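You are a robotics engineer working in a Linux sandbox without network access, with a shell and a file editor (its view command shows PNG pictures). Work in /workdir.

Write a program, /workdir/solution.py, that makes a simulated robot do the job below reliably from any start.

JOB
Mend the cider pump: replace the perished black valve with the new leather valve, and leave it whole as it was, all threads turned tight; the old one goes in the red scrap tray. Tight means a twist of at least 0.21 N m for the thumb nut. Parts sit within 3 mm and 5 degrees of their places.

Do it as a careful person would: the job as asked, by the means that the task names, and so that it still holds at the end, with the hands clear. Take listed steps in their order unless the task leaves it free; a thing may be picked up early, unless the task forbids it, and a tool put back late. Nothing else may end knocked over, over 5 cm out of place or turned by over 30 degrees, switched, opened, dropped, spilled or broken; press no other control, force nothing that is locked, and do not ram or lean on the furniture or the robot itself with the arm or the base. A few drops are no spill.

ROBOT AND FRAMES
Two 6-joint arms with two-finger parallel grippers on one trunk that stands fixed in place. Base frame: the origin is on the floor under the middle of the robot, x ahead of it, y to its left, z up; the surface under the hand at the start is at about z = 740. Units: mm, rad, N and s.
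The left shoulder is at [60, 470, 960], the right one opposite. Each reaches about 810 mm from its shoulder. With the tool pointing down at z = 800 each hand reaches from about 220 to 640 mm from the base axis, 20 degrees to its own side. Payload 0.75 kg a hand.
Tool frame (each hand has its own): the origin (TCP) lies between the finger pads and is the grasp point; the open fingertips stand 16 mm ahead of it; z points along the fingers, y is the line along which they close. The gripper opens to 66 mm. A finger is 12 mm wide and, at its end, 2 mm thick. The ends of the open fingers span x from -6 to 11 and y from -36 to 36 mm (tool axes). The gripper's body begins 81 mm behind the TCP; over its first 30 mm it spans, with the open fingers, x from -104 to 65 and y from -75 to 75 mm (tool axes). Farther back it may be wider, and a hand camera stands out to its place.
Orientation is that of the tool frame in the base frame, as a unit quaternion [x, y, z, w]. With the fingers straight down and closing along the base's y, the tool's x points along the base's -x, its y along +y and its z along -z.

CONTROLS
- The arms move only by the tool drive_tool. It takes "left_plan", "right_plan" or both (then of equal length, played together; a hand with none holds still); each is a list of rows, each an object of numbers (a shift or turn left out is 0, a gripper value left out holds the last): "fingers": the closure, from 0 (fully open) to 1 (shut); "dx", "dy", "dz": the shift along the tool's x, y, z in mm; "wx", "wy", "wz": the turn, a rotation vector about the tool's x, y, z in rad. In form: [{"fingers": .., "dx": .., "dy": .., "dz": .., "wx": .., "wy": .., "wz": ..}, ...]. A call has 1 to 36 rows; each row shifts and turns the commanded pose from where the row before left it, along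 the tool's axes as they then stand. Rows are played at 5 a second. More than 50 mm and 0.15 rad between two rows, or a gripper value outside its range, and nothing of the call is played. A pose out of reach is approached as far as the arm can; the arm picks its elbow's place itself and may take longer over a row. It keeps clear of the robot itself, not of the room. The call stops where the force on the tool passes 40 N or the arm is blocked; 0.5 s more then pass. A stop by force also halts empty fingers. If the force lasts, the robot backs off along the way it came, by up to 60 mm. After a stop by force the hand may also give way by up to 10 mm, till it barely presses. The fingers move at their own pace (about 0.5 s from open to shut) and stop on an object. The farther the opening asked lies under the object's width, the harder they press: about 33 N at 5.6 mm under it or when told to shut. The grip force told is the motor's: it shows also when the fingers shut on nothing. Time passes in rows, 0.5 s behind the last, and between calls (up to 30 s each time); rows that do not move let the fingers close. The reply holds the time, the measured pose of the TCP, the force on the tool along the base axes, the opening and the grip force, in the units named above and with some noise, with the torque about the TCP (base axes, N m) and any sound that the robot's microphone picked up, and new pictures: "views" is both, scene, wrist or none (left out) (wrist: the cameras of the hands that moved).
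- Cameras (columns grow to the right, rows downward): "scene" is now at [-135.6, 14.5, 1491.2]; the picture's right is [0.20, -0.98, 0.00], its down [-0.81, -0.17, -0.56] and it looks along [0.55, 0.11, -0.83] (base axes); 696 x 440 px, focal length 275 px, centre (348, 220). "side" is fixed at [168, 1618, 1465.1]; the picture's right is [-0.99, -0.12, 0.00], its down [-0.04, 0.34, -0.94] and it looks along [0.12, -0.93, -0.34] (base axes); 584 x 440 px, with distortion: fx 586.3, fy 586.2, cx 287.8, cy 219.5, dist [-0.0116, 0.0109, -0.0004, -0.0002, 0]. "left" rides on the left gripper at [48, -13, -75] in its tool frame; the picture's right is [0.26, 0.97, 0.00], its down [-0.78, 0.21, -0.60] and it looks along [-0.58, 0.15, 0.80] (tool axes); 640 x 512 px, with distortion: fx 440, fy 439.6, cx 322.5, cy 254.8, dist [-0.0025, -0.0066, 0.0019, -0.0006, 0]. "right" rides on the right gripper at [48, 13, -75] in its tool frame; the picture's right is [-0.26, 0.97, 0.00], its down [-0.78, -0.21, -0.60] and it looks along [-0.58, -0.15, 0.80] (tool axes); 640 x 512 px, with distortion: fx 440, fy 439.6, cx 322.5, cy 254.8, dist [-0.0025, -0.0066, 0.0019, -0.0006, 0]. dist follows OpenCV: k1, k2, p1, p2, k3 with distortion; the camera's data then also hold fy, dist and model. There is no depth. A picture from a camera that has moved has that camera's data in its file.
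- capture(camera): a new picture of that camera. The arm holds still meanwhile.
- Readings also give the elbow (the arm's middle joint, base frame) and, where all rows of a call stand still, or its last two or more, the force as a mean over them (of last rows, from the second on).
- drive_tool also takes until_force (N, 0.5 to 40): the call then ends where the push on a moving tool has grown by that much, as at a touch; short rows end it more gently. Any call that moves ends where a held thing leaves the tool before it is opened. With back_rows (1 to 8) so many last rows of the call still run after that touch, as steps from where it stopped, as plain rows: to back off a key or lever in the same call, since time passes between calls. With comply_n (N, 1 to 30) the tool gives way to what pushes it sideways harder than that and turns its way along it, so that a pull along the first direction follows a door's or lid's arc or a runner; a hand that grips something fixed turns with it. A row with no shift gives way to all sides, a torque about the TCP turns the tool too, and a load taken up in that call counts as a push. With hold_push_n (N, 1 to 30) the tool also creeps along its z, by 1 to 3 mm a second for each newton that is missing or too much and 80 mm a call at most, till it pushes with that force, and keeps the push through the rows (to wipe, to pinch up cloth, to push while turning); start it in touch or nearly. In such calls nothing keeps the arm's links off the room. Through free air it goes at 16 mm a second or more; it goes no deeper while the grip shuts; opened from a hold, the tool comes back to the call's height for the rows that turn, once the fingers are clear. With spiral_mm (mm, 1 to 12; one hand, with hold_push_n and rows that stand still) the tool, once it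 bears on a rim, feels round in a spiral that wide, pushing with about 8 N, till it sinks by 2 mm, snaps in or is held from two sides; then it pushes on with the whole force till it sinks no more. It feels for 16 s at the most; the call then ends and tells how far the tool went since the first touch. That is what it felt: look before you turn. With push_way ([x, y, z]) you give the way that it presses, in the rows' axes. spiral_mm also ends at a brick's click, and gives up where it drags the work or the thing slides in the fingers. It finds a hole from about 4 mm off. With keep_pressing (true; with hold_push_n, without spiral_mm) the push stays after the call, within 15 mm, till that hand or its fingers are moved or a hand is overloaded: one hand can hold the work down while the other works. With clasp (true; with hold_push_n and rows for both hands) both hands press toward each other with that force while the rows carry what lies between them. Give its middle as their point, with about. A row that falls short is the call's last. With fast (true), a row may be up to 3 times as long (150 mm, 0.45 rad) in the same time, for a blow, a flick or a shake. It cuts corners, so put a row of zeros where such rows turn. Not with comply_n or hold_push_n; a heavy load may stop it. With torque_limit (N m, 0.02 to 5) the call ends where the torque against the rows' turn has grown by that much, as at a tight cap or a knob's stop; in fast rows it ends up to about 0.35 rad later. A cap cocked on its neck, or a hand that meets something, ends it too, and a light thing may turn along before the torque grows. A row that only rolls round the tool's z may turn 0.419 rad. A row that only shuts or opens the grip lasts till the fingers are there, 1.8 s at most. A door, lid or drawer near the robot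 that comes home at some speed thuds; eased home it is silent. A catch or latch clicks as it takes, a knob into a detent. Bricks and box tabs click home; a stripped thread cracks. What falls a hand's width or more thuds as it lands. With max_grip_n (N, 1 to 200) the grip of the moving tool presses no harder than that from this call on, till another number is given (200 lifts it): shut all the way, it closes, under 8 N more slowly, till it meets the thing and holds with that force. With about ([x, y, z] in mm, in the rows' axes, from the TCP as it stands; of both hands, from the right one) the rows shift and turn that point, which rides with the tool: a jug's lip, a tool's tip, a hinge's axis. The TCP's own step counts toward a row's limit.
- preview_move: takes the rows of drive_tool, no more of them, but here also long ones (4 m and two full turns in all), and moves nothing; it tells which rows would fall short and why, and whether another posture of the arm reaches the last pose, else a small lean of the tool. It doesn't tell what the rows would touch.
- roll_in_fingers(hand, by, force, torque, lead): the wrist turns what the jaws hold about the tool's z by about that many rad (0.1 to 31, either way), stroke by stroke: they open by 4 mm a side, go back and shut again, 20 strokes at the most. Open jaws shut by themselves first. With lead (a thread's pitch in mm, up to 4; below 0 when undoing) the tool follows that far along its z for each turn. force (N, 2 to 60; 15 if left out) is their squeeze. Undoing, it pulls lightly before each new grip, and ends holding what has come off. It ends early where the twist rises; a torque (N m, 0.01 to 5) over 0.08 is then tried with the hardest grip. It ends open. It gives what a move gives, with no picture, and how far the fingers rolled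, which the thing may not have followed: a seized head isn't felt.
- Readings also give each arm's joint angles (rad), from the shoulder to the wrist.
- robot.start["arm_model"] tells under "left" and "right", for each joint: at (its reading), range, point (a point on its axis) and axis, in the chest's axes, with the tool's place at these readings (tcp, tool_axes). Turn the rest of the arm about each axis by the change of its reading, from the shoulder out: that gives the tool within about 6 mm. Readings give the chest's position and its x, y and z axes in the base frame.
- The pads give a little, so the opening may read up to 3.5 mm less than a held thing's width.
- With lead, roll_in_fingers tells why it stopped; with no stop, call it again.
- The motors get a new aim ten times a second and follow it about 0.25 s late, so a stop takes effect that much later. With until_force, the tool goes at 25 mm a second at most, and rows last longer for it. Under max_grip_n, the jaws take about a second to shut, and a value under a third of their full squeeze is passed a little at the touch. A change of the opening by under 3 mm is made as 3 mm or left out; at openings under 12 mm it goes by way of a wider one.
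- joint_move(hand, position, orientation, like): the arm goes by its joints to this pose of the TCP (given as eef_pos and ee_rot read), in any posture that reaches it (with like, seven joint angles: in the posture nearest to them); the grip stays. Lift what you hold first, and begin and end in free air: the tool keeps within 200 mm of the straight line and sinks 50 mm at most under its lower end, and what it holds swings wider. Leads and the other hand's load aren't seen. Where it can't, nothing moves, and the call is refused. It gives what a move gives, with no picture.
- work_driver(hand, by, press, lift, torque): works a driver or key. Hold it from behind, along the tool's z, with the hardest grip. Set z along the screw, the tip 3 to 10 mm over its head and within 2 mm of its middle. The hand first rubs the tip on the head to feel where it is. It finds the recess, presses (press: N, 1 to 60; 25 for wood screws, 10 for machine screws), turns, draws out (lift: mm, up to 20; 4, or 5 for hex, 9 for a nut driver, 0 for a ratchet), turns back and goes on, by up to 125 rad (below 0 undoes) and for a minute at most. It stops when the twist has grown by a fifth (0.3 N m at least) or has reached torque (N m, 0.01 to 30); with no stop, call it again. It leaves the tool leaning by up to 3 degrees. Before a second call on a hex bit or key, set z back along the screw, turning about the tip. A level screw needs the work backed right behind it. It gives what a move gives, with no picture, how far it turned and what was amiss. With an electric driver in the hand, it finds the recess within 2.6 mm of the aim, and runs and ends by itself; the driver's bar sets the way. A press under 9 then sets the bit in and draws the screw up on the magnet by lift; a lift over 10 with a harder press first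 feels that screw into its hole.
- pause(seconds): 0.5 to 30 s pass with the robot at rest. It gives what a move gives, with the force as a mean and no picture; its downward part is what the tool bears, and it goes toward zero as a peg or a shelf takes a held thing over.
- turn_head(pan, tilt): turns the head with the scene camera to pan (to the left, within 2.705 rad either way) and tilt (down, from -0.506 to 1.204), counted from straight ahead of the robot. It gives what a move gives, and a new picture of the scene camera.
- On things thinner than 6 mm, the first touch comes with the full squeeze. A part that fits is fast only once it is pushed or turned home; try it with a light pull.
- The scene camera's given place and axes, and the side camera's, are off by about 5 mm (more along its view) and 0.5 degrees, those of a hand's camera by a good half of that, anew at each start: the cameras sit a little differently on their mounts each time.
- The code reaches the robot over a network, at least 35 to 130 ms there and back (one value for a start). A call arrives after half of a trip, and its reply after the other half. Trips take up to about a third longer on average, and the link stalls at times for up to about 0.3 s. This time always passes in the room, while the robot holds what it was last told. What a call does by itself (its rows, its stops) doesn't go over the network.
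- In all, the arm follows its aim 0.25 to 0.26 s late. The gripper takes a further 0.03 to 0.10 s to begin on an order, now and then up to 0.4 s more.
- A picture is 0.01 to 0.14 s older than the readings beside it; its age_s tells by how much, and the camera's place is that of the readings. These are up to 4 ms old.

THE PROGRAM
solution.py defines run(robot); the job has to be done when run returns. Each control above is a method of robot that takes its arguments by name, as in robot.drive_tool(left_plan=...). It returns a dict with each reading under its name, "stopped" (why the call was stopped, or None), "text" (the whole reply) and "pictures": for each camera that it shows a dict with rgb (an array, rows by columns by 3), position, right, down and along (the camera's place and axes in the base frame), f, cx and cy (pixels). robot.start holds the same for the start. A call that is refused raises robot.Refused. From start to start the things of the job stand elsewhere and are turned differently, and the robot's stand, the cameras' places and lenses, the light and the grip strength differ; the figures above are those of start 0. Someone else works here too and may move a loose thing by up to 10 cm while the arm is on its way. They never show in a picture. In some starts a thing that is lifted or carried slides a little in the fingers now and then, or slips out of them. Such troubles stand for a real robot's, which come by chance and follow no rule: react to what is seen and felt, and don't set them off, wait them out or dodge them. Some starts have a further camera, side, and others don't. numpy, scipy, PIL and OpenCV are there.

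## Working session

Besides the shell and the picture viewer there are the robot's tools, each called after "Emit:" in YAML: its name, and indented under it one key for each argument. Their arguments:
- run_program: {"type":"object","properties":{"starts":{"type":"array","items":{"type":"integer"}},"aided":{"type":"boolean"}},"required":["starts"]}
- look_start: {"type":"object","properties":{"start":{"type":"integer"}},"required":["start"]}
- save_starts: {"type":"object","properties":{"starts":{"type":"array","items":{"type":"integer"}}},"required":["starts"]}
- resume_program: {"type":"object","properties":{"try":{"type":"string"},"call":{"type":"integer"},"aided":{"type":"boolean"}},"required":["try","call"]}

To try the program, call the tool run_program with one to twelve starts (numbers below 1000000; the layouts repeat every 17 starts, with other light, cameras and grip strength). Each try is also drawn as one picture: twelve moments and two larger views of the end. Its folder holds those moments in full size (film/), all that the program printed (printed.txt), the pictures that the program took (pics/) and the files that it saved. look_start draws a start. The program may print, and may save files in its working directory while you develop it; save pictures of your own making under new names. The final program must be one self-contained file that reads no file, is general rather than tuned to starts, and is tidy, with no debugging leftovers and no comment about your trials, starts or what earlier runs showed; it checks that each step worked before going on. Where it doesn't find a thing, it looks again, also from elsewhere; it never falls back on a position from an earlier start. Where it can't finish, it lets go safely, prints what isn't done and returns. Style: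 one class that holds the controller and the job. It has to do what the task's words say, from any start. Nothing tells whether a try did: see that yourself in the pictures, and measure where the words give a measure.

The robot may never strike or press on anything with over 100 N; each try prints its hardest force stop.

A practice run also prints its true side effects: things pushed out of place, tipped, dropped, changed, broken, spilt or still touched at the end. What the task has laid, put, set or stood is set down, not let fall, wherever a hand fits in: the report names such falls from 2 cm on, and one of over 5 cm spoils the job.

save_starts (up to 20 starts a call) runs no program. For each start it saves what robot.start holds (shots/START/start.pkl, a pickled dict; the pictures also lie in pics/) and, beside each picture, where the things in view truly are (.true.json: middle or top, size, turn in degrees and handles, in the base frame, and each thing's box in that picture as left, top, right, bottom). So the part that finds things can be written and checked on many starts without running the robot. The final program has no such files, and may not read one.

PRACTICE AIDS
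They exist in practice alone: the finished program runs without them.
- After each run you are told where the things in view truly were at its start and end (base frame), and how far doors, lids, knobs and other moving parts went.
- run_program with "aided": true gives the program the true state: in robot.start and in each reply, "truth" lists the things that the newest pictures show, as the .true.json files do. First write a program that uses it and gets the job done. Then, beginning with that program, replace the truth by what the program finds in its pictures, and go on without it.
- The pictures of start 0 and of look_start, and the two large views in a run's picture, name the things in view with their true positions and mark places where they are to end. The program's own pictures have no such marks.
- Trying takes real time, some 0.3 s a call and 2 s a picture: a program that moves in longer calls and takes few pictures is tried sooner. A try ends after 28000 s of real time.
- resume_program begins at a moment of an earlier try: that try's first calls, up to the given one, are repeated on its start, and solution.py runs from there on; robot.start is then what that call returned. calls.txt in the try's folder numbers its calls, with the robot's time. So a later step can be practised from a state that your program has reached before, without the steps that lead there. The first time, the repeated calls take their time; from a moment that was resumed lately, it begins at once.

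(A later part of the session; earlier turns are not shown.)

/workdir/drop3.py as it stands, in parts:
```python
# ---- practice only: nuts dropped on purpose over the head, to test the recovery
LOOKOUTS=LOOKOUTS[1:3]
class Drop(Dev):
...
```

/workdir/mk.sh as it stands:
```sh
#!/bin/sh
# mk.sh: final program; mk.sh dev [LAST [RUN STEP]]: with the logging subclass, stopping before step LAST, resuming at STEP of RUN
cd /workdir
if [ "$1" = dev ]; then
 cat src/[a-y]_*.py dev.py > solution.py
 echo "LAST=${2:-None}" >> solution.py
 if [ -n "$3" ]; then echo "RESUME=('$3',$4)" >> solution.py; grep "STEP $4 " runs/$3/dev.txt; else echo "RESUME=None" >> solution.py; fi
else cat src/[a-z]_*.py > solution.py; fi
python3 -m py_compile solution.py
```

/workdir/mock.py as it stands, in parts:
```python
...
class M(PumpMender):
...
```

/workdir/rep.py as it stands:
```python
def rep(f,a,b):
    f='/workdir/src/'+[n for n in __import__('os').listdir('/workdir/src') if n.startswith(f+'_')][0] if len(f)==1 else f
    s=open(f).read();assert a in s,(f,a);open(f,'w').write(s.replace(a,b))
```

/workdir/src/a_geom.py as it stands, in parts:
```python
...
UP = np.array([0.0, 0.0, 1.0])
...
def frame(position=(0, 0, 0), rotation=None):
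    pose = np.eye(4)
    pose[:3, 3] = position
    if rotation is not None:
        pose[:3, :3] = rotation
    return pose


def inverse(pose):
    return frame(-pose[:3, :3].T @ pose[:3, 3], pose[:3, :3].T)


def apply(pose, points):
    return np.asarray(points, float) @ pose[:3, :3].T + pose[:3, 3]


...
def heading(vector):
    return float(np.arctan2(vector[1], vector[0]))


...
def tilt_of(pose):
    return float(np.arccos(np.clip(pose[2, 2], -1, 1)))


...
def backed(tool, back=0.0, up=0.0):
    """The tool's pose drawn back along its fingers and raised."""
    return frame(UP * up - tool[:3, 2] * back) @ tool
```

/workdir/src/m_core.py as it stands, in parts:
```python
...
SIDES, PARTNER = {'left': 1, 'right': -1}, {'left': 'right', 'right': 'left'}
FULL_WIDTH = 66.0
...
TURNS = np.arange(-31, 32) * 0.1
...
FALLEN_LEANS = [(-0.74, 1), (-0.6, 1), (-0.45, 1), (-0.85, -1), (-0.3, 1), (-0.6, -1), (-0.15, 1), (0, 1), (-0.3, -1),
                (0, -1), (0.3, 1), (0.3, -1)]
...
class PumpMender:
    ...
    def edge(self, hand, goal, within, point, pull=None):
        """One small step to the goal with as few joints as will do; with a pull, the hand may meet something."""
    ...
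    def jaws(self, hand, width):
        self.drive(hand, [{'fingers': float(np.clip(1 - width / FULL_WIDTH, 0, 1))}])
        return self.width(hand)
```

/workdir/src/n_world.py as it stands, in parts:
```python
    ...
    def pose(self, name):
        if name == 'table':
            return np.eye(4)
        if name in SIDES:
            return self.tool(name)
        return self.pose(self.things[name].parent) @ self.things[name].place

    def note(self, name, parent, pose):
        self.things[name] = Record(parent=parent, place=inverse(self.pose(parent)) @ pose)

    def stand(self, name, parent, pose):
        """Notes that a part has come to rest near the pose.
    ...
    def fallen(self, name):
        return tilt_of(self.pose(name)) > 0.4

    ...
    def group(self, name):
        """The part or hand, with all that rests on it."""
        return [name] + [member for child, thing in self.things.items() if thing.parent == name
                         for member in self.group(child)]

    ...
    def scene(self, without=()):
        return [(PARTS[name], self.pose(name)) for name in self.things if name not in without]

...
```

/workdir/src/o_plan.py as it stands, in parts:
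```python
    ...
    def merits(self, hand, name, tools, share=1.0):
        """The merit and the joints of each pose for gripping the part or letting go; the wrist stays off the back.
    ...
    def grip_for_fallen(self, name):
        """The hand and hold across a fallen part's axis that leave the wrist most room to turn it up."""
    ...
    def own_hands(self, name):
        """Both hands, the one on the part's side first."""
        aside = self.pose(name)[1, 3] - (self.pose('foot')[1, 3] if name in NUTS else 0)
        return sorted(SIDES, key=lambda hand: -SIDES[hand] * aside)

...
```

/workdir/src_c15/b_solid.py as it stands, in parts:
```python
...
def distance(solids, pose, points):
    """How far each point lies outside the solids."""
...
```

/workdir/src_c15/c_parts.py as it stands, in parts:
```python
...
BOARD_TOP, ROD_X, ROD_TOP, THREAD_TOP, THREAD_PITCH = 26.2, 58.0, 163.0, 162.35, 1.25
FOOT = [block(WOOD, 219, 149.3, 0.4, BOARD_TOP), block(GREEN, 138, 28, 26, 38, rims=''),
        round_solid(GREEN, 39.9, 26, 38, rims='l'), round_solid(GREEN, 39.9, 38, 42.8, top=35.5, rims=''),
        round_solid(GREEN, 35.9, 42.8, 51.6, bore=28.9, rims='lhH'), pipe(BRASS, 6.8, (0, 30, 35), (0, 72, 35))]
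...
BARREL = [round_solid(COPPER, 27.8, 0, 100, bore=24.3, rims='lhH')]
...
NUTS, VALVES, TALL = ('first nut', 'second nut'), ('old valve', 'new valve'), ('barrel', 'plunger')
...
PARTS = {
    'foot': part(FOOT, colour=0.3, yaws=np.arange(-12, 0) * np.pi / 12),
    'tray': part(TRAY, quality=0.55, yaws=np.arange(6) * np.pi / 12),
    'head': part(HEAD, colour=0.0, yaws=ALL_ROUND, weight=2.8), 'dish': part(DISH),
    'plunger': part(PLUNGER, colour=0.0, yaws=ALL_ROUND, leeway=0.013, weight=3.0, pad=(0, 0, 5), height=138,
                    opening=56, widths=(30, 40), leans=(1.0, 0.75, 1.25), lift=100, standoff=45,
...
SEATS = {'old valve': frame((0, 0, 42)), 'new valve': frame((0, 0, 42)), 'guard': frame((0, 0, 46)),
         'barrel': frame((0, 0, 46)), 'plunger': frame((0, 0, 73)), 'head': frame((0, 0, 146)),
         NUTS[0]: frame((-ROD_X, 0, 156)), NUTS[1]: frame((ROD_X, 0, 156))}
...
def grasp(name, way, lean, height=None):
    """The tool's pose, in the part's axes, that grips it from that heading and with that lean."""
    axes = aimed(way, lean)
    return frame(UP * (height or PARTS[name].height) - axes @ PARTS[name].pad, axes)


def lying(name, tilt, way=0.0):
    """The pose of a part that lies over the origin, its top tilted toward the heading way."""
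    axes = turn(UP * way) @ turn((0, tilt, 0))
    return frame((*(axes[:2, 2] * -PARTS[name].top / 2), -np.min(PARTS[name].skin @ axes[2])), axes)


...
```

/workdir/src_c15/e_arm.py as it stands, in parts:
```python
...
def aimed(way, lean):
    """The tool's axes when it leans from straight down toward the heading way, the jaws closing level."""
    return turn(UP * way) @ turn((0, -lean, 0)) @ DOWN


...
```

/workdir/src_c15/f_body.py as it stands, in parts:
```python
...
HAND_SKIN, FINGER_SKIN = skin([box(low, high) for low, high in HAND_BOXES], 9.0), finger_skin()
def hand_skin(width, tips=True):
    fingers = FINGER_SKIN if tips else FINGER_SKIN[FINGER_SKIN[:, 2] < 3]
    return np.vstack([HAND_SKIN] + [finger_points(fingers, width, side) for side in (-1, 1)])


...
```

```bash
cd /workdir && cat t83.py; for s in 0 2 14 12 4 10 16 7; do echo "=== $s"; grep -E "DROP|PERCH|Stopped|FALLEN|discover|RECOVER" runs/050_start$s/dev.txt | cut -c1-150 | tail -12; grep -E "nut (ok|BAD)" runs/050_start$s/dev.txt | tail -2 | cut -c1-200; done
```

```text
from mock import *
for i in range(17):
  for N in NUTS:
    m=M(i)
    for n in ('foot','tray','new valve'): m.note(n,'table',m.W[n])
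    out=[]
    for perch in PERCHES:
        seat=m.pose('foot')@SEATS[N]@standing(0,0,0,heading(-SEATS[N][:3,3]))
        m.stand(N,'table',seat@frame((17,0,0))@lying(N,*perch))
        try: g=m.grip_for_fallen(N);T=m.pose(N)@g.hold;out.append('%s%.1f/%.1f'%(g.hand[0],np.arccos(min(1,-T[2,2])),g.merit))
        except RuntimeError: out.append('NONE')
    print(i,N[:3],out,flush=True)
=== 0
  #236 t417 take second nut left lean 0.83 merit 0.88 to FALLEN 1.57 way 0.18
  #260 t449 RECOVER second nut ['y", line 2191, in notice_slips', 'y", line 1162, in notice_slips']
  #261 t451 PERCH False
  #264 t456 discover second nut 180 True tilt 0.00
  #266 t464 discover second nut 40 True tilt 0.00
  #284 t491 DROP second nut [ 54.7   0.2 177.1]
  #288 t497 RECOVER second nut ['y", line 2191, in notice_slips', 'y", line 1162, in notice_slips']
  #295 t512 PERCH False
  #299 t518 discover second nut 420 True tilt 1.57
  #301 t538 discover second nut 180 True tilt 1.57
  #303 t546 discover second nut 40 True tilt 1.57
Stopped, as I cannot get at the fallen second nut. Not done: on
  #301 t538 v58 second nut ok q0.88 c0.42 n65 d [419.8 -33.5 780. ] tilt 89.3 err [ 1.6  0.8 -0.9] true [411.0, -35.0, 781.0] yaw -87 tilt 90
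  #303 t546 v59 second nut ok q0.84 c0.49 n81 d [419.6 -32.8 781.2] tilt 89.7 err [1.4 1.2 0.3] true [411.0, -35.0, 781.0] yaw -87 tilt 90
=== 2
  #3 t5 discover foot 420 True tilt 0.00
  #8 t20 discover tray 420 True tilt 0.00
  #13 t33 discover new valve 420 True tilt 0.00
  #151 t258 DROP first nut [-52.3  -3.3 173.8]
  #155 t262 RECOVER first nut ['y", line 2191, in notice_slips', 'y", line 1162, in notice_slips']
  #161 t271 PERCH False
  #165 t276 discover first nut 420 True tilt 1.57
  #167 t298 discover first nut 180 True tilt 1.57
  #169 t307 discover first nut 40 True tilt 1.57
Stopped, as I cannot get at the fallen first nut. Not done: on
  #167 t298 v26 first nut ok q0.83 c0.56 n70 d [362.1  93.7 776.5] tilt 89.7 err [ 2.9 -1.3 -4.4] true [366.0, 93.0, 781.0] yaw 39 tilt 90
  #169 t307 v27 first nut ok q0.75 c0.20 n112 d [361.8  94.2 779.9] tilt 89.2 err [ 2.3 -0.9 -0.9] true [366.0, 93.0, 781.0] yaw 39 tilt 90
=== 14
  #3 t6 discover foot 420 True tilt 0.00
  #8 t20 discover tray 420 True tilt 0.00
  #13 t33 discover new valve 420 True tilt 0.00
  #154 t253 DROP first nut [-50.9  -2.7 177.6]
  #158 t257 RECOVER first nut ['y", line 2191, in notice_slips', 'y", line 1162, in notice_slips']
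  #164 t264 PERCH True
Stopped, as I cannot get at the fallen first nut. Not done: on
  #153 t250 v21 first nut ok q0.98 c0.71 n86 d [-0.2 -0.4 -0.7] tilt 0.7 err [-0.   0.  -0.1] true [388.0, 131.0, 931.0] yaw -60 tilt 0
  #164 t264 v23 first nut ok q0.86 c0.50 n79 d [386.1 110.1 908.7] tilt 87.2 err [-0.8  0.   0.2] true [392.0, 104.0, 909.0] yaw 0 tilt 89
=== 12
  #324 t507 discover first nut 40 True tilt 3.14
  #324 t507 take first nut right lean 2.29 merit 0.91 to FALLEN 3.14 way -2.71
  #352 t545 RECOVER first nut ['y", line 2191, in notice_slips', 'y", line 1162, in notice_slips']
  #353 t547 PERCH False
  #357 t554 discover first nut 180 True tilt 3.14
  #359 t562 discover first nut 40 True tilt 3.14
  #359 t562 take first nut right lean 2.29 merit 0.44 to FALLEN 3.14 way 0.11
  #387 t610 RECOVER first nut ['y", line 2191, in notice_slips', 'y", line 1162, in notice_slips']
  #388 t611 PERCH False
  #391 t617 discover first nut 180 True tilt 3.14
  #393 t626 discover first nut 40 True tilt 3.14
Stopped, as I cannot get at the fallen first nut. Not done: on
  #391 t617 v66 first nut ok q0.88 c0.88 n58 d [311.6   0.7 755.2] tilt 179.0 err [ 7.3  6.6 -2.8] true [306.0, -2.0, 749.0] yaw 50 tilt 180
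  #393 t626 v67 first nut ok q0.77 c0.84 n80 d [312.7  -1.1 756.4] tilt 178.0 err [ 8.5  4.5 -1.6] true [306.0, -2.0, 749.0] yaw 50 tilt 180
=== 4
  #175 t275 PERCH False
  #179 t280 discover second nut 420 False tilt 0.00
  #181 t300 discover second nut 420 True tilt 0.91
  #183 t321 discover second nut 179 False tilt 0.91
  #186 t334 discover second nut 420 True tilt 0.91
  #189 t358 discover second nut 180 False tilt 0.91
  #191 t369 discover second nut 420 False tilt 0.91
  #193 t390 discover second nut 420 True tilt 3.14
  #195 t412 discover second nut 179 False tilt 3.14
  #198 t424 discover second nut 420 True tilt 0.91
  #201 t448 discover second nut 179 False tilt 0.91
Stopped, as I cannot find the second nut. Not done: on
  #198 t424 v33 second nut ok q0.78 c0.82 n24 d [479.1 336.7 747.1] tilt 52.1 err [ 10.5 223.8   3.7] true [477.0, 108.0, 749.0] yaw 142 tilt 180
  #201 t448 v34 second nut BAD q0.70 c0.00 n60 d [562.7 366.7 733.5] tilt 50.1 err [ 93.9 253.8  -9.7] true [477.0, 108.0, 749.0] yaw 142 tilt 180
=== 10
  #3 t5 discover foot 420 True tilt 0.00
  #8 t22 discover tray 420 True tilt 0.00
  #13 t34 discover new valve 420 True tilt 0.00
  #153 t267 DROP first nut [-54.9  -0.7 176.2]
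  #157 t272 RECOVER first nut ['y", line 2191, in notice_slips', 'y", line 1162, in notice_slips']
  #165 t289 PERCH False
  #167 t292 v24 first nut BAD q0.43 c0.01 n58 d [-9.6 -0.1 -0.6] tilt 0.0 err [-13.7  23.9   1.7] true [359.0, -1.0, 909.0] yaw -162 tilt 89
  #167 t292 v24 first nut ok q0.55 c0.68 n53 d [  4.9 -27.6  -4.3] tilt 0.4 err [ 0.9 -3.7 -1.9] true [359.0, -1.0, 909.0] yaw -162 tilt 89
=== 16
  #13 t31 discover new valve 420 True tilt 0.00
  #153 t249 DROP second nut [ 53.8   0.2 175.6]
  #157 t254 RECOVER second nut ['y", line 2191, in notice_slips', 'y", line 1162, in notice_slips']
  #163 t265 PERCH True
  #163 t265 take second nut left lean 1.42 merit 0.70 to FALLEN 1.57 way 0.99
  #190 t301 RECOVER second nut ['y", line 2191, in notice_slips', 'y", line 1162, in notice_slips']
  #191 t303 PERCH False
  #194 t308 discover second nut 180 True tilt 0.00
  #196 t318 discover second nut 40 True tilt 0.00
  #212 t344 DROP second nut [ 49.7   4.1 172.8]
  #216 t348 RECOVER second nut ['y", line 2191, in notice_slips', 'y", line 1162, in notice_slips']
  #222 t358 PERCH False
  #222 t358 v37 second nut ok q0.63 c0.43 n62 d [286.8  37.  903. ] tilt 44.1 err [-6.5  1.3  1.5] true [285.0, 35.0, 908.0] yaw -64 tilt 52
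  #224 t360 v38 second nut ok q0.56 c0.42 n56 d [5.2 9.4 0.2] tilt 0.0 err [-9.6 -0.6  3.6] true [285.0, 35.0, 908.0] yaw -64 tilt 52
=== 7
  #3 t5 discover foot 420 True tilt 0.00
  #8 t19 discover tray 420 True tilt 0.00
  #13 t31 discover new valve 420 True tilt 0.00
  #161 t246 DROP second nut [ 56.    0.2 178.1]
  #165 t250 RECOVER second nut ['y", line 2191, in notice_slips', 'y", line 1162, in notice_slips']
  #171 t260 PERCH False
  #171 t260 v23 second nut ok q0.95 c0.79 n63 d [342.   19.7 899.2] tilt 4.9 err [ 1.3 -0.2 -3.8] true [339.0, 27.0, 912.0] yaw 94 tilt 0
  #173 t262 v24 second nut ok q0.91 c0.71 n54 d [ 0.1 -0.2  0. ] tilt 0.0 err [-1.   0.1 -0.6] true [339.0, 27.0, 912.0] yaw 94 tilt 0
```

```bash
cd /workdir && grep -n "def aimed" -A8 src/*.py; grep -n "def finger_points" -A6 src/*.py; cat mock.py | head -80
```

```text
src/e_arm.py:8:def aimed(way, lean):
src/e_arm.py-9-    """The tool's axes when it leans from straight down toward the heading way, the jaws closing level."""
src/e_arm.py-10-    return turn(UP * way) @ turn((0, -lean, 0)) @ DOWN
src/e_arm.py-11-
src/e_arm.py-12-
src/e_arm.py-13-def make_arm(model, chest):
src/e_arm.py-14-    """The six moving joints of an arm, as they stand at the model's readings, in the base frame."""
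src/e_arm.py-15-    points = apply(chest, np.array(model['point'])[MOVING])
src/e_arm.py-16-    return Record(at=np.array(model['at'])[MOVING], limits=np.array(model['range'])[MOVING], points=points,
src/d_view.py:74:def finger_points(points, width, side):
src/d_view.py-75-    return (np.array(points, float) + (0, width / 2, 0)) * (1, side, 1)
src/d_view.py-76-
src/d_view.py-77-
src/d_view.py-78-def calibrate(picture, mount, width):
src/d_view.py-79-    """The hand camera's pose in the tool frame, from the straight edges of the open fingers."""
src/d_view.py-80-    points, tangents = [], []
import pickle,json,glob,sys,time
exec(''.join(open(f).read() for f in sorted(glob.glob('/workdir/src/[a-y]_*.py'))))
np.set_printoptions(suppress=True,linewidth=200,precision=2)
def truth(i):
    S=pickle.load(open(f'/workdir/shots/{i%17}/start.pkl','rb'));T={}
    for f in glob.glob(f'/workdir/shots/{i%17}/pics/*.true.json'):
        for o in json.load(open(f))['things']:
            if 'centre' in o: T[o['name']]=o
    def P(n,z,d): o=T.get(n,d);return standing(o['centre'][0],o['centre'][1],z,np.radians(o['yaw']))
    W={'foot':P('cider pump foot',740,0),'new valve':P('new leather valve',744,dict(centre=(450,380),yaw=0)),'tray':P('red scrap tray',740,dict(centre=(520,-300),yaw=0))}
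    if i>=17:
        r=np.random.default_rng(i)
        while 1:
            f=(r.uniform(310,465),r.uniform(-100,120));v=(r.uniform(400,505),r.uniform(200,490));t=(r.uniform(430,590),r.uniform(-380,-100))
            if np.hypot(*np.subtract(f,v))>215 and np.hypot(*np.subtract(f,t))>215: break
        W={'foot':standing(*f,740,r.uniform(-2.3,-.75)),'new valve':standing(*v,744),'tray':standing(*t,740,r.uniform(-.3,.3))}
    return S,W
class Fake:
    class Refused(Exception): pass
    def __init__(s,S): s.start=S;s.now=dict(S);s.now['stopped']=None;s.t=0;s.cmd={};s.q={};s.grip=24
    def drive_tool(s,**k):
        h='left' if 'left_plan' in k else 'right';rows=k[h+'_plan'];assert 1<=len(rows)<=36;s.t+=.65+.2*len(rows);arm=s.m.arms[h]
        if h not in s.cmd: s.cmd[h]=s.m.read(h);s.q[h]=s.m.joints(h)
        for r in rows:
            d=[r.get(a,0) for a in ('dx','dy','dz','wx','wy','wz')];s.cmd[h]=s.cmd[h]@frame(d[:3],turn(d[3:]))
            a=solve(arm,s.cmd[h]);assert a is not None and a[2]>.2,'short %s'%a
            sag,play=lag_terms(arm,s.q[h],s.m.motors[h].pivot,s.m.load(h));a=a-sag@LAG_MEAN;play=play@LAG_MEAN;s.q[h]=np.clip(s.q[h],a-play,a+play)
            if 'fingers' in r: s.now[h+'_width']=max(66*(1-r['fingers']),s.grip if r['fingers']==1 else 0);s.t+=.3
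        T=forward(arm,s.q[h])[0];s.now[h+'_eef_pos']=T[:3,3];s.now[h+'_ee_rot']=Rotation.from_matrix(T[:3,:3]).as_quat();s.now[h+'_joint angles']=np.insert(s.q[h],2,0)
        return dict(s.now)
class M(PumpMender):
    def __init__(s,i):
        S,s.W=truth(i);r=Fake(S);r.m=s;super().__init__(r);s.out=[];s.views=0
    def camera_mount(s,h): return inverse(s.read(h))@camera_pose(s.now['pictures'][h])
    def view(s,h): s.views+=1;return Record(pose=s.tool(h)@s.mounts[h],focal=np.array([440,440.]),centre=np.array([320,256.]))
    def discover(s,v,n,*a):
        s.W.setdefault(n,s.pose(n));p=project(v,s.W[n][:3,3])
        if not(40<p[0]<600 and 30<p[1]<400): return False
        s.note(n,'table',s.W[n]);return True
    def sight(s,h,n): s.views+=1
    def match(s,v,n,g,p,r): return Record(pose=g[0],weight=p)
    def vantages(s,h,n):
        r=super().vantages(h,n);s.out.append('eye'+'+'.join('%.1f/%.1f'%(wrap(heading(t[:3,1])-1.57),np.arccos(min(1,-t[2,2]))) for t in r));return r
    def clamp(s,h,n): s.robot.grip=np.mean(PARTS[n].widths);super().clamp(h,n)
    def slide(s,n,g,end,stride=5,stray=np.inf):
        r=super().slide(n,g,max(0,end),stride,stray)
        if abs(r-max(0,end))>2: s.out.append('slide!%.0f/%.0f'%(r,end))
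        return r
    def comes_away(s,h): return s.holder(NUTS[0]) is None and s.holder(NUTS[1]) is None
    def twist(s,n,k,a,**o): s.robot.grip=26;super().twist(n,k,a,**o);return bool(o) and s.things[n].place[2,3]<=156
    def wring(s,n,k): super().wring(n,k);return .45
    def strokes_for(s,n,rolls=True):
        b=super().strokes_for(n,rolls)
        if len(s.out)<2 or not rolls: s.out.append('%s%s %.1f/%.2f'%('arc' if b.arcs else 'rol',b.hand[0],b.span,b.lean))
        return b
    def take(s,n,g):
        s.out.append('%s:%s%.1f m%.1f'%(n[:3],g.hand[0],np.arccos(min(1,-g.hold[2,2])),g.merit))
        super().take(n,g)
    def release(s,n,p,pl):
        if p=='table': s.out.append('>(%d,%d)'%tuple(pl[:2,3]))
        super().release(n,p,pl)
    def close_in(s,n):
        t=s.robot.t;r=super().close_in(n)
        if abs(project(s.view(r),s.pose(n)[:3,3])-(320,256)).max()>170: s.out.append('NOGAZE '+n)
        return r
    def recover(s,n): s.out.append('RECOVER %s'%n);super().recover(n)
    def route(s,h,g):
        try: return super().route(h,g)
        except RuntimeError:
            pts,sc=s.outside(h),s.scene(s.group(h))
            print('NOWAY',h,[(T[:3,3],s.joints_for(h,T),round(room(s.arms[h],s.joints(h),T,pts,sc),1)) for T in (s.tool(h),g)],s.group(h));raise
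    def travel(s,h,g):
        if V: print('travel',h,g[:3,3],'way %.2f lean %.2f'%(heading(g[:3,1])-1.57,np.arccos(-g[2,2])),s.joints_for(h,g),flush=True)
        super().travel(h,g)
V=0
if __name__=='__main__':
    import traceback
    V='v' in sys.argv
    for i in [int(a) for a in sys.argv[1:] if a!='v']:
        m=M(i);t=time.time()
```

```bash
cd /workdir && cp -r src src_c16 && python3 - <<'E'
from rep import rep
rep('n','seen.quality < 0.72 or','seen.quality < 0.6 or')
rep('m','''                break
            self.edge(hand, goal, within, point)

''','''                break
            self.edge(hand, goal, within, point)
            if self.now['stopped']:
                break

''')
rep('n','''    def middle(self, name):''','''    def opening(self, name):
        return FULL_WIDTH if self.fallen(name) and name not in NUTS else PARTS[name].opening

    def middle(self, name):''')
rep('p','self.jaws(hand, FULL_WIDTH if self.fallen(name) else PARTS[name].opening)','self.jaws(hand, self.opening(name))')
rep('o','hand_skin(thing.opening, tips=False), self.scene(self.group(name))','hand_skin(self.opening(name), tips=False), self.scene(self.group(name))')
E
cat rep.py; nproc
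cat > t84.py <<'E'
from mock import *
import sys
res=[]
i=int(sys.argv[1]);g=np.random.default_rng(i)
m=M(i)
for n in ('foot','tray','new valve'): m.note(n,'table',m.W[n])
def ok(N,tools):
    return max(m.merits(h,N,tools)[0].max() for h in SIDES)>0.35
for k in range(8):
    N=NUTS[k%2];tilt=(0.91,np.pi/2)[k//2%2]
    while 1:
        p=g.uniform((-105,-70),(105,70));P=m.pose('foot')@frame((*p,BOARD_TOP))@lying(N,tilt,g.uniform(0,6.28))
        if distance(FOOT[1:],m.pose('foot'),apply(P,PARTS[N].skin)).min()>0.5 and distance(BARREL,m.pose('barrel'),apply(P,PARTS[N].skin)).min()>0: break
    m.stand(N,'table',P);S=m.pose(N);way=heading(-S[2,:3]);gr=apply(S,PARTS[N].skin)[:,2].min()
    def clear(T):
        low=apply(T,hand_skin(38))[:,2].min()-gr;b=max(-2,(3.5-low)/-T[2,2])
        return backed(T,b) if b<6.5 else None
    def across(rolls): return [T for T in (clear(S@grasp(N,way+r+np.pi*(s<0),s*(tilt+l),12)) for r in rolls for l,s in FALLEN_LEANS) if T is not None]
    a=ok(N,across([0]));b=a or ok(N,across([.35,-.35]))
    c0=apply(S,UP*9);hd=heading(S[:3,2])
    F=[clear(frame(c0-A@(0,0,8),A)) for A in (aimed(hd+s*np.pi/2,l) for s in (1,-1) for l in (-.8,-.5,-.25,0,.25,.5,.8))]
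    c=a or ok(N,[T for T in F if T is not None])
    print(i,'%.2f'%tilt,p.round(),int(a),int(b),int(c),int(b or c),flush=True)
    m.things[N]=Record(parent='foot',place=SEATS[N].copy())
E
time (seq 0 16 | OMP_NUM_THREADS=1 xargs -P 4 -n1 python3 t84.py > o1.txt); awk '{n++; a+=$(NF-3); b+=$(NF-2); c+=$(NF-1); d+=$NF} END {print n,a/n,b/n,c/n,d/n}' o1.txt
```

```text
def rep(f,a,b):
    f='/workdir/src/'+[n for n in __import__('os').listdir('/workdir/src') if n.startswith(f+'_')][0] if len(f)==1 else f
    s=open(f).read();assert a in s,(f,a);open(f,'w').write(s.replace(a,b))
2
136 0.382353 0.617647 0.727941 0.794118
real	0m21.308s
user	0m40.809s
sys	0m0.782s
```

```bash
cd /workdir && python3 - <<'E'
from rep import rep
rep('o','''        """The hand and hold across a fallen part's axis that leave the wrist most room to turn it up."""
        source, tilt = self.pose(name), tilt_of(self.pose(name))
        ways = [heading(-source[2, :3])] if 0.4 < tilt < 3 else TURNS
        for enough, (lean, side), hand in product((0.7, 0.35), FALLEN_LEANS, self.own_hands(name)):
            tools = [source @ grasp(name, way + np.pi * (side < 0), side * (tilt + lean), PARTS[name].waist)
                     for way in ways]
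            low = apply(tools[0], FINGER_SKIN)[:, 2].min() - apply(source, PARTS[name].skin)[:, 2].min()
            tools = [backed(tool, max(6 - PARTS[name].pad[2], (3.5 - low) / np.cos(lean))) for tool in tools]
            merits = self.merits(hand, name, tools)[0]
            if merits.max() > enough:
''','''        """The hand and hold across a fallen part's axis that leave the wrist most room to turn it up.

        Round a nut on its side the jaws may be rolled, as long as their tips still reach past its middle."""
        thing, source, tilt = PARTS[name], self.pose(name), tilt_of(self.pose(name))
        ways = [heading(-source[2, :3])] if 0.4 < tilt < 3 else TURNS
        rolls = (0, 0.35, -0.35) if name in NUTS and len(ways) == 1 else (0,)
        for enough, roll, (lean, side), hand in product((0.7, 0.35), rolls, FALLEN_LEANS, self.own_hands(name)):
            tools = [source @ grasp(name, way + roll + np.pi * (side < 0), side * (tilt + lean), thing.waist)
                     for way in ways]
            low = apply(tools[0], FINGER_SKIN)[:, 2].min() - abs(tools[0][2, 1]) * self.opening(name) / 2
            back = max(6 - thing.pad[2], (low - 3.5 - apply(source, thing.skin)[:, 2].min()) / tools[0][2, 2])
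            tools = [backed(tool, back) for tool in tools]
            merits = self.merits(hand, name, tools)[0]
            if merits.max() > enough and not (roll and back > 6.5):
''')
E
cat > t85.py <<'E'
from mock import *
import sys
i=int(sys.argv[1]);g=np.random.default_rng(i)
m=M(i)
for n in ('foot','tray','new valve'): m.note(n,'table',m.W[n])
for k in range(8):
    N=NUTS[k%2];tilt=(0.91,np.pi/2)[k//2%2]
    while 1:
        p=g.uniform((-105,-70),(105,70));P=m.pose('foot')@frame((*p,BOARD_TOP))@lying(N,tilt,g.uniform(0,6.28))
        if distance(FOOT[1:],m.pose('foot'),apply(P,PARTS[N].skin)).min()>0.5 and distance(BARREL,m.pose('barrel'),apply(P,PARTS[N].skin)).min()>0: break
    m.stand(N,'table',P);t=time.time()
    try: r=m.grip_for_fallen(N);T=m.pose(N)@r.hold;print(i,'%.2f'%tilt,p.round(),'roll %.2f lean %.2f merit %.2f depth %.1f'%(T[2,1],np.arccos(min(1,-T[2,2])),r.merit,apply(inverse(r.hold),UP*12)[2]),'%.1fs'%(time.time()-t),1)
    except RuntimeError: print(i,'%.2f'%tilt,p.round(),'%.1fs'%(time.time()-t),0)
    m.things[N]=Record(parent='foot',place=SEATS[N].copy())
E
seq 0 16 | OMP_NUM_THREADS=1 xargs -P 2 -n1 python3 t85.py > o1.txt; head -24 o1.txt; awk '{n++; d+=$NF} END {print n,d/n}' o1.txt; (OMP_NUM_THREADS=1 python3 mock.py 3 & OMP_NUM_THREADS=1 python3 mock.py 11; wait) | cut -c1-600 | grep -v '^Done'
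```

```text
1 0.91 [ 94. -26.] 0.4s 0
1 0.91 [-99.  35.] roll 0.27 lean 0.50 merit 0.75 depth 10.6 0.1s 1
1 1.57 [-36.  40.] 0.2s 0
1 1.57 [-62. -33.] roll -0.00 lean 0.74 merit 1.00 depth 6.0 0.0s 1
1 0.91 [97. 31.] 0.2s 0
1 0.91 [-47. -48.] 0.6s 0
1 1.57 [  3. -54.] roll 0.00 lean 0.85 merit 1.00 depth 9.6 0.1s 1
1 1.57 [-97.   4.] roll -0.00 lean 0.74 merit 1.00 depth 6.0 0.0s 1
0 0.91 [-102.   44.] roll -0.27 lean 0.43 merit 1.00 depth 11.1 0.2s 1
0 0.91 [91. 44.] roll -0.00 lean 0.45 merit 0.96 depth 6.0 0.0s 1
0 1.57 [ 75. -65.] roll -0.34 lean 0.38 merit 1.00 depth 13.0 0.3s 1
0 1.57 [-68.  51.] roll 0.00 lean 0.74 merit 1.00 depth 6.0 0.0s 1
0 0.91 [101.  26.] roll -0.27 lean 0.43 merit 0.35 depth 13.2 0.7s 1
0 0.91 [ 82. -38.] 0.6s 0
0 1.57 [-87.  47.] roll -0.34 lean 0.35 merit 1.00 depth 12.7 0.1s 1
0 1.57 [-55.  53.] 0.4s 0
2 0.91 [-66. -62.] 0.4s 0
2 0.91 [28. 65.] 0.5s 0
2 1.57 [-38.  59.] 0.3s 0
2 1.57 [ 41. -55.] 0.8s 0
2 0.91 [-63.  54.] 0.2s 0
2 0.91 [-84. -65.] roll 0.00 lean 0.85 merit 0.71 depth 8.9 0.0s 1
2 1.57 [-24.  66.] 0.4s 0
2 1.57 [-69. -45.] roll 0.00 lean 0.85 merit 1.00 depth 9.6 0.0s 1
136 0.610294
11 [388.  95.] -73 OK sim 1135 cpu 84 views 149 roll 1.1/0.00 >(445,440) >(349,240) plu:l1.0 m1.0 >(285,440) bar:l0.9 m1.0 >(285,320) gua:r0.8 m0.9 >(381,-160) old:r0.6 m1.0 new:l0.6 m1.0 eye1.3/0.4+2.2/0.4 gua:r0.8 m0.9 eye-1.5/0.5+-2.4/0.0 bar:l0.9 m1.0 eye1.3/0.4+2.2/0.4 plu:l1.0 m1.0 eye2.0/0.4+0.9/0.5 sec:l0.0 m1.0 fir:l0.0 m1.0
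3 [403. -72.] -61 OK sim 1168 cpu 93 views 154 rolr 1.1/0.00 >(285,-200) >(445,-440) plu:r1.0 m1.0 >(285,-440) bar:r0.9 m1.0 >(285,-320) gua:r0.9 m0.9 >(285,120) old:r0.6 m1.0 new:l0.6 m1.0 >(381,120) new:r0.6 m0.7 eye-1.3/0.4+-2.2/0.4 gua:r0.9 m0.9 eye-1.5/0.0+-2.2/0.4 bar:r0.9 m1.0 eye-2.2/0.4+-0.7/0.4 slide!-2/-2 plu:r1.0 m1.0 eye-2.0/0.4+-0.9/0.5 sec:r0.0 m1.0 fir:r0.0 m1.0
```

```bash
cd /workdir && sed -i 's/^LOOKOUTS=LOOKOUTS\[1:3\]$//; s/    left=4/    left=2/' drop3.py && sh mk.sh dev && cat drop3.py >> solution.py && python3 -m py_compile solution.py
```

```text
(no output)
```

Emit:
run_program:
  starts: [0,2,4,10,12,14,16,5]
  aided: true

```text
start 0: the program ran to its end; ended at 650 s after 371 calls; force stops 0; side effects: none; picture: runs/051_start0/film.png
truly, at the start (base frame, mm): cider pump foot middle [391.0, 52.0, 822.0], turned -109.0 degrees; new leather valve middle [450.0, 390.0, 753.0], turned -90.0 degrees; copper barrel middle [391.0, 52.0, 836.0], turned -109.0 degrees; pump plunger middle [391.0, 52.0, 875.0], turned -109.0 degrees; pump head middle [374.0, 58.0, 899.0], turned -109.0 degrees; thumb nut middle [410.0, 107.0, 905.0], turned -109.0 degrees; thumb nut middle [372.0, -3.0, 905.0], turned -109.0 degrees; plunger grip middle [391.0, 52.0, 946.0], turned -109.0 degrees; red scrap tray top [457.0, -178.0, 744.0], turned -85.0 degrees; red scrap tray middle [457.0, -178.0, 752.0], turned -85.0 degrees
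truly, at the end (base frame, mm): cider pump foot middle [390.0, 52.0, 822.0], turned -109.0 degrees; new leather valve middle [450.0, 390.0, 753.0], turned -90.0 degrees; copper barrel middle [390.0, 51.0, 836.0], turned -110.0 degrees; pump plunger middle [390.0, 51.0, 875.0], turned -109.0 degrees; pump head middle [373.0, 57.0, 899.0], turned -110.0 degrees; thumb nut middle [410.0, 106.0, 905.0], turned -109.0 degrees; thumb nut middle [371.0, -3.0, 911.0], turned 31.0 degrees; plunger grip middle [390.0, 51.0, 946.0], turned -109.0 degrees; red scrap tray top [457.0, -178.0, 744.0], turned -85.0 degrees; white spares dish middle [450.0, 390.0, 746.0], turned -90.0 degrees; red scrap tray middle [457.0, -178.0, 752.0], turned -85.0 degrees
t650 #166 t272 PERCH False | #222 t386 PERCH False | #253 t436 PERCH False | #288 t501 PERCH False | Done: on

start 2: the program ran to its end; ended at 546 s after 273 calls; force stops 0; side effects: none; picture: runs/051_start2/film.png
truly, at the start (base frame, mm): cider pump foot middle [397.0, 36.0, 822.0], turned -105.0 degrees; new leather valve middle [455.0, 404.0, 753.0], turned -91.0 degrees; copper barrel middle [397.0, 36.0, 836.0], turned -105.0 degrees; pump plunger middle [397.0, 36.0, 875.0], turned -105.0 degrees; pump head middle [379.0, 41.0, 899.0], turned -105.0 degrees; thumb nut middle [412.0, 92.0, 905.0], turned -105.0 degrees; thumb nut middle [382.0, -20.0, 905.0], turned -105.0 degrees; plunger grip middle [397.0, 36.0, 946.0], turned -105.0 degrees; red scrap tray top [482.0, -178.0, 744.0], turned -89.0 degrees; red scrap tray middle [482.0, -178.0, 752.0], turned -89.0 degrees
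truly, at the end (base frame, mm): cider pump foot middle [398.0, 37.0, 822.0], turned -105.0 degrees; new leather valve middle [455.0, 404.0, 753.0], turned -91.0 degrees; copper barrel middle [399.0, 37.0, 836.0], turned -105.0 degrees; pump plunger middle [399.0, 37.0, 875.0], turned -105.0 degrees; pump head middle [381.0, 42.0, 899.0], turned -105.0 degrees; thumb nut middle [451.0, 46.0, 782.0], turned -33.0 degrees; thumb nut middle [383.0, -19.0, 905.0], turned -105.0 degrees; plunger grip middle [399.0, 37.0, 946.0], turned -105.0 degrees; red scrap tray top [482.0, -178.0, 744.0], turned -89.0 degrees; white spares dish middle [455.0, 404.0, 746.0], turned -91.0 degrees; red scrap tray middle [482.0, -178.0, 752.0], turned -89.0 degrees
t546 #156 t273 PERCH False | #194 t351 PERCH False | #226 t399 PERCH False | #257 t448 PERCH False | Stopped, as I cannot get at the fallen first nut. Not done: on

start 4: the program ran to its end; ended at 605 s after 372 calls; force stops 0; side effects: cp nut1 is still touched; picture: runs/051_start4/film.png
truly, at the start (base frame, mm): cider pump foot middle [394.0, 75.0, 822.0], turned -79.0 degrees; new leather valve middle [500.0, 340.0, 753.0], turned -90.0 degrees; copper barrel middle [394.0, 75.0, 836.0], turned -79.0 degrees; pump plunger middle [394.0, 75.0, 875.0], turned -79.0 degrees; pump head middle [376.0, 71.0, 899.0], turned -79.0 degrees; thumb nut middle [382.0, 132.0, 905.0], turned -79.0 degrees; thumb nut middle [405.0, 18.0, 905.0], turned -79.0 degrees; plunger grip middle [394.0, 75.0, 946.0], turned -79.0 degrees; red scrap tray top [558.0, -254.0, 744.0], turned -86.0 degrees; white spares dish middle [500.0, 340.0, 746.0], turned -90.0 degrees
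truly, at the end (base frame, mm): cider pump foot middle [393.0, 74.0, 822.0], turned -79.0 degrees; new leather valve middle [500.0, 340.0, 753.0], turned -90.0 degrees; copper barrel middle [393.0, 73.0, 836.0], turned -79.0 degrees; pump plunger middle [393.0, 74.0, 875.0], turned -79.0 degrees; pump head middle [375.0, 70.0, 899.0], turned -79.0 degrees; thumb nut middle [382.0, 131.0, 905.0], turned -79.0 degrees; thumb nut middle [296.0, -392.0, 1045.0], turned 157.0 degrees; plunger grip middle [393.0, 74.0, 946.0], turned -79.0 degrees; red scrap tray top [558.0, -254.0, 744.0], turned -86.0 degrees; white spares dish middle [500.0, 340.0, 746.0], turned -90.0 degrees; red scrap tray middle [558.0, -254.0, 752.0], turned -86.0 degrees
truly, parts that move: brown carton left bottom flap turns from 90 (shut) to 0 (open) degrees: 0 at the start, 0 to 0 on the way, 0 at the end; brown carton back wall turns from 90 (shut) to 0 (open) degrees: 178 at the start, 178 to 178 on the way, 178 at the end
t605 #193 t287 PERCH False | #235 t373 PERCH False | #268 t422 PERCH False | #297 t471 PERCH False | Stopped, as it went wrong too often with the second nut. Not done: on | A hand could not be cleared: None

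start 10: the program ran to its end; ended at 423 s after 210 calls; force stops 0; side effects: none; picture: runs/051_start10/film.png
truly, at the start (base frame, mm): cider pump foot middle [357.0, -36.0, 822.0], turned -87.0 degrees; new leather valve middle [450.0, 340.0, 753.0], turned -90.0 degrees; copper barrel middle [357.0, -36.0, 836.0], turned -87.0 degrees; pump plunger middle [357.0, -36.0, 875.0], turned -87.0 degrees; pump head middle [339.0, -37.0, 899.0], turned -87.0 degrees; thumb nut middle [354.0, 22.0, 905.0], turned -87.0 degrees; thumb nut middle [360.0, -93.0, 905.0], turned -87.0 degrees; plunger grip middle [357.0, -35.0, 946.0], turned -87.0 degrees; red scrap tray top [471.0, -245.0, 744.0], turned -84.0 degrees; red scrap tray middle [471.0, -245.0, 752.0], turned -84.0 degrees
truly, at the end (base frame, mm): cider pump foot middle [357.0, -35.0, 822.0], turned -87.0 degrees; new leather valve middle [450.0, 340.0, 753.0], turned -90.0 degrees; copper barrel middle [358.0, -35.0, 836.0], turned -87.0 degrees; pump plunger middle [358.0, -35.0, 875.0], turned -87.0 degrees; pump head middle [340.0, -36.0, 899.0], turned -87.0 degrees; thumb nut middle [453.0, -6.0, 753.0], turned -179.0 degrees; thumb nut middle [361.0, -93.0, 905.0], turned -87.0 degrees; plunger grip middle [358.0, -35.0, 946.0], turned -87.0 degrees; white spares dish middle [450.0, 340.0, 746.0], turned -90.0 degrees; red scrap tray middle [471.0, -245.0, 752.0], turned -84.0 degrees
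t422 #174 t295 PERCH False | #191 t371 PERCH False | #202 t401 PERCH False | Stopped, as I cannot get at the fallen first nut. Not done: on

start 12: the program ran to its end; ended at 573 s after 315 calls; force stops 0; side effects: none; picture: runs/051_start12/film.png
truly, at the start (base frame, mm): cider pump foot middle [378.0, 32.0, 822.0], turned -63.0 degrees; new leather valve middle [404.0, 249.0, 753.0], turned -88.0 degrees; copper barrel middle [378.0, 32.0, 836.0], turned -63.0 degrees; pump plunger middle [378.0, 32.0, 875.0], turned -63.0 degrees; pump head middle [362.0, 24.0, 899.0], turned -63.0 degrees; thumb nut middle [351.0, 83.0, 905.0], turned -63.0 degrees; thumb nut middle [405.0, -20.0, 905.0], turned -63.0 degrees; plunger grip middle [378.0, 32.0, 946.0], turned -63.0 degrees; red scrap tray top [462.0, -322.0, 744.0], turned -92.0 degrees; white spares dish middle [404.0, 249.0, 746.0], turned -88.0 degrees; red scrap tray middle [462.0, -322.0, 752.0], turned -92.0 degrees; pump leaflet middle [635.0, 45.0, 873.0], turned -85.0 degrees
truly, at the end (base frame, mm): cider pump foot middle [378.0, 32.0, 822.0], turned -63.0 degrees; new leather valve middle [404.0, 249.0, 753.0], turned -88.0 degrees; copper barrel middle [378.0, 32.0, 836.0], turned -63.0 degrees; pump plunger middle [378.0, 32.0, 875.0], turned -63.0 degrees; pump head middle [362.0, 24.0, 899.0], turned -63.0 degrees; thumb nut middle [237.0, 88.0, 749.0], turned 20.0 degrees; thumb nut middle [405.0, -19.0, 905.0], turned -63.0 degrees; plunger grip middle [378.0, 32.0, 946.0], turned -63.0 degrees; red scrap tray top [462.0, -322.0, 744.0], turned -92.0 degrees; white spares dish middle [404.0, 249.0, 746.0], turned -88.0 degrees; red scrap tray middle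 [462.0, -322.0, 752.0], turned -92.0 degrees; striped shirt middle [572.0, 546.0, 771.0], its own corners (two of the hem, then the upper outer ends) [[583.0, 514.0, 749.0], [590.0, 540.0, 741.0], [658.0, 604.0, 741.0], [472.0, 519.0, 742.0]], the middle of its top edge [555.0, 590.0, 742.0], 21% lying open
t574 #172 t262 PERCH False | #206 t332 PERCH False | #236 t379 PERCH False | #259 t438 PERCH False | #279 t479 PERCH False | #298 t517 PERCH False | #309 t551 PERCH False | Stopped, as I cannot get at the fallen first nut. Not done: on

start 14: the program ran to its end; ended at 492 s after 312 calls; force stops 0; side effects: none; picture: runs/051_start14/film.png
truly, at the start (base frame, mm): cider pump foot middle [407.0, 73.0, 822.0], turned -70.0 degrees; new leather valve middle [500.0, 340.0, 753.0], turned -90.0 degrees; copper barrel middle [407.0, 73.0, 836.0], turned -70.0 degrees; pump plunger middle [407.0, 73.0, 875.0], turned -70.0 degrees; pump head middle [390.0, 67.0, 899.0], turned -70.0 degrees; thumb nut middle [387.0, 127.0, 905.0], turned -70.0 degrees; thumb nut middle [428.0, 19.0, 905.0], turned -70.0 degrees; plunger grip middle [407.0, 73.0, 946.0], turned -70.0 degrees; red scrap tray top [547.0, -224.0, 744.0], turned -66.0 degrees
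truly, at the end (base frame, mm): cider pump foot middle [408.0, 73.0, 822.0], turned -70.0 degrees; new leather valve middle [500.0, 340.0, 753.0], turned -90.0 degrees; copper barrel middle [408.0, 73.0, 836.0], turned -69.0 degrees; pump plunger middle [408.0, 73.0, 875.0], turned -69.0 degrees; pump head middle [391.0, 66.0, 899.0], turned -70.0 degrees; thumb nut middle [396.0, 113.0, 908.0], turned 27.0 degrees; thumb nut middle [428.0, 19.0, 905.0], turned -70.0 degrees; plunger grip middle [408.0, 73.0, 946.0], turned -69.0 degrees; red scrap tray top [547.0, -224.0, 744.0], turned -66.0 degrees; white spares dish middle [500.0, 340.0, 746.0], turned -90.0 degrees; red scrap tray middle [547.0, -224.0, 752.0], turned -66.0 degrees
t492 #159 t260 PERCH True | #211 t322 PERCH False | #244 t375 PERCH False | #276 t424 PERCH False | #308 t476 PERCH True | Stopped, as I find no clear way for the right hand. Not done: on

start 16: the program ran to its end; ended at 1016 s after 343 calls; force stops 2, the hardest at 40 N; side effects: none; picture: runs/051_start16/film.png
truly, at the start (base frame, mm): cider pump foot middle [309.0, 69.0, 822.0], turned -130.0 degrees; new leather valve middle [450.0, 390.0, 753.0], turned -90.0 degrees; copper barrel middle [309.0, 69.0, 836.0], turned -130.0 degrees; pump plunger middle [309.0, 69.0, 875.0], turned -130.0 degrees; pump head middle [295.0, 81.0, 899.0], turned -130.0 degrees; thumb nut middle [346.0, 114.0, 905.0], turned -130.0 degrees; thumb nut middle [272.0, 25.0, 905.0], turned -130.0 degrees; plunger grip middle [309.0, 69.0, 946.0], turned -130.0 degrees; red scrap tray top [512.0, -206.0, 744.0], turned -94.0 degrees; red scrap tray middle [512.0, -206.0, 752.0], turned -94.0 degrees
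truly, at the end (base frame, mm): cider pump foot middle [302.0, 88.0, 822.0], turned -137.0 degrees; new leather valve middle [450.0, 390.0, 753.0], turned -90.0 degrees; copper barrel middle [302.0, 87.0, 836.0], turned -137.0 degrees; pump plunger middle [302.0, 86.0, 875.0], turned -142.0 degrees; pump head middle [290.0, 101.0, 899.0], turned -137.0 degrees; thumb nut middle [345.0, 128.0, 905.0], turned -137.0 degrees; thumb nut middle [212.0, 208.0, 749.0], turned -133.0 degrees; plunger grip middle [302.0, 86.0, 946.0], turned -142.0 degrees; red scrap tray top [512.0, -206.0, 744.0], turned -94.0 degrees; white spares dish middle [450.0, 390.0, 746.0], turned -90.0 degrees; red scrap tray middle [512.0, -206.0, 752.0], turned -94.0 degrees
t1016 #124 t224 PERCH False | #156 t273 PERCH False | #221 t357 PERCH False | #298 t711 PERCH False | Stopped, as I cannot get at the fallen second nut. Not done: on

start 5: the program ran to its end; ended at 296 s after 198 calls; force stops 0; side effects: none; picture: runs/051_start5/film.png
truly, at the start (base frame, mm): cider pump foot middle [375.0, 69.0, 822.0], turned -59.0 degrees; new leather valve middle [405.0, 363.0, 753.0], turned -94.0 degrees; copper barrel middle [375.0, 69.0, 836.0], turned -59.0 degrees; pump plunger middle [375.0, 69.0, 875.0], turned -59.0 degrees; pump head middle [359.0, 60.0, 899.0], turned -59.0 degrees; thumb nut middle [345.0, 119.0, 905.0], turned -59.0 degrees; thumb nut middle [405.0, 19.0, 905.0], turned -59.0 degrees; plunger grip middle [375.0, 69.0, 946.0], turned -59.0 degrees; red scrap tray top [439.0, -249.0, 744.0], turned -77.0 degrees; red scrap tray middle [439.0, -249.0, 752.0], turned -77.0 degrees
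truly, at the end (base frame, mm): cider pump foot middle [374.0, 68.0, 822.0], turned -60.0 degrees; new leather valve middle [405.0, 363.0, 753.0], turned -94.0 degrees; copper barrel middle [374.0, 67.0, 836.0], turned -60.0 degrees; pump plunger middle [374.0, 68.0, 875.0], turned -60.0 degrees; pump head middle [359.0, 58.0, 899.0], turned -59.0 degrees; thumb nut middle [345.0, 118.0, 905.0], turned -60.0 degrees; thumb nut middle [404.0, 18.0, 912.0], turned 108.0 degrees; plunger grip middle [374.0, 68.0, 946.0], turned -60.0 degrees; red scrap tray top [439.0, -249.0, 744.0], turned -77.0 degrees; white spares dish middle [405.0, 363.0, 746.0], turned -94.0 degrees; red scrap tray middle [439.0, -249.0, 752.0], turned -77.0 degrees
t296 #194 t288 PERCH False | Done: on
```

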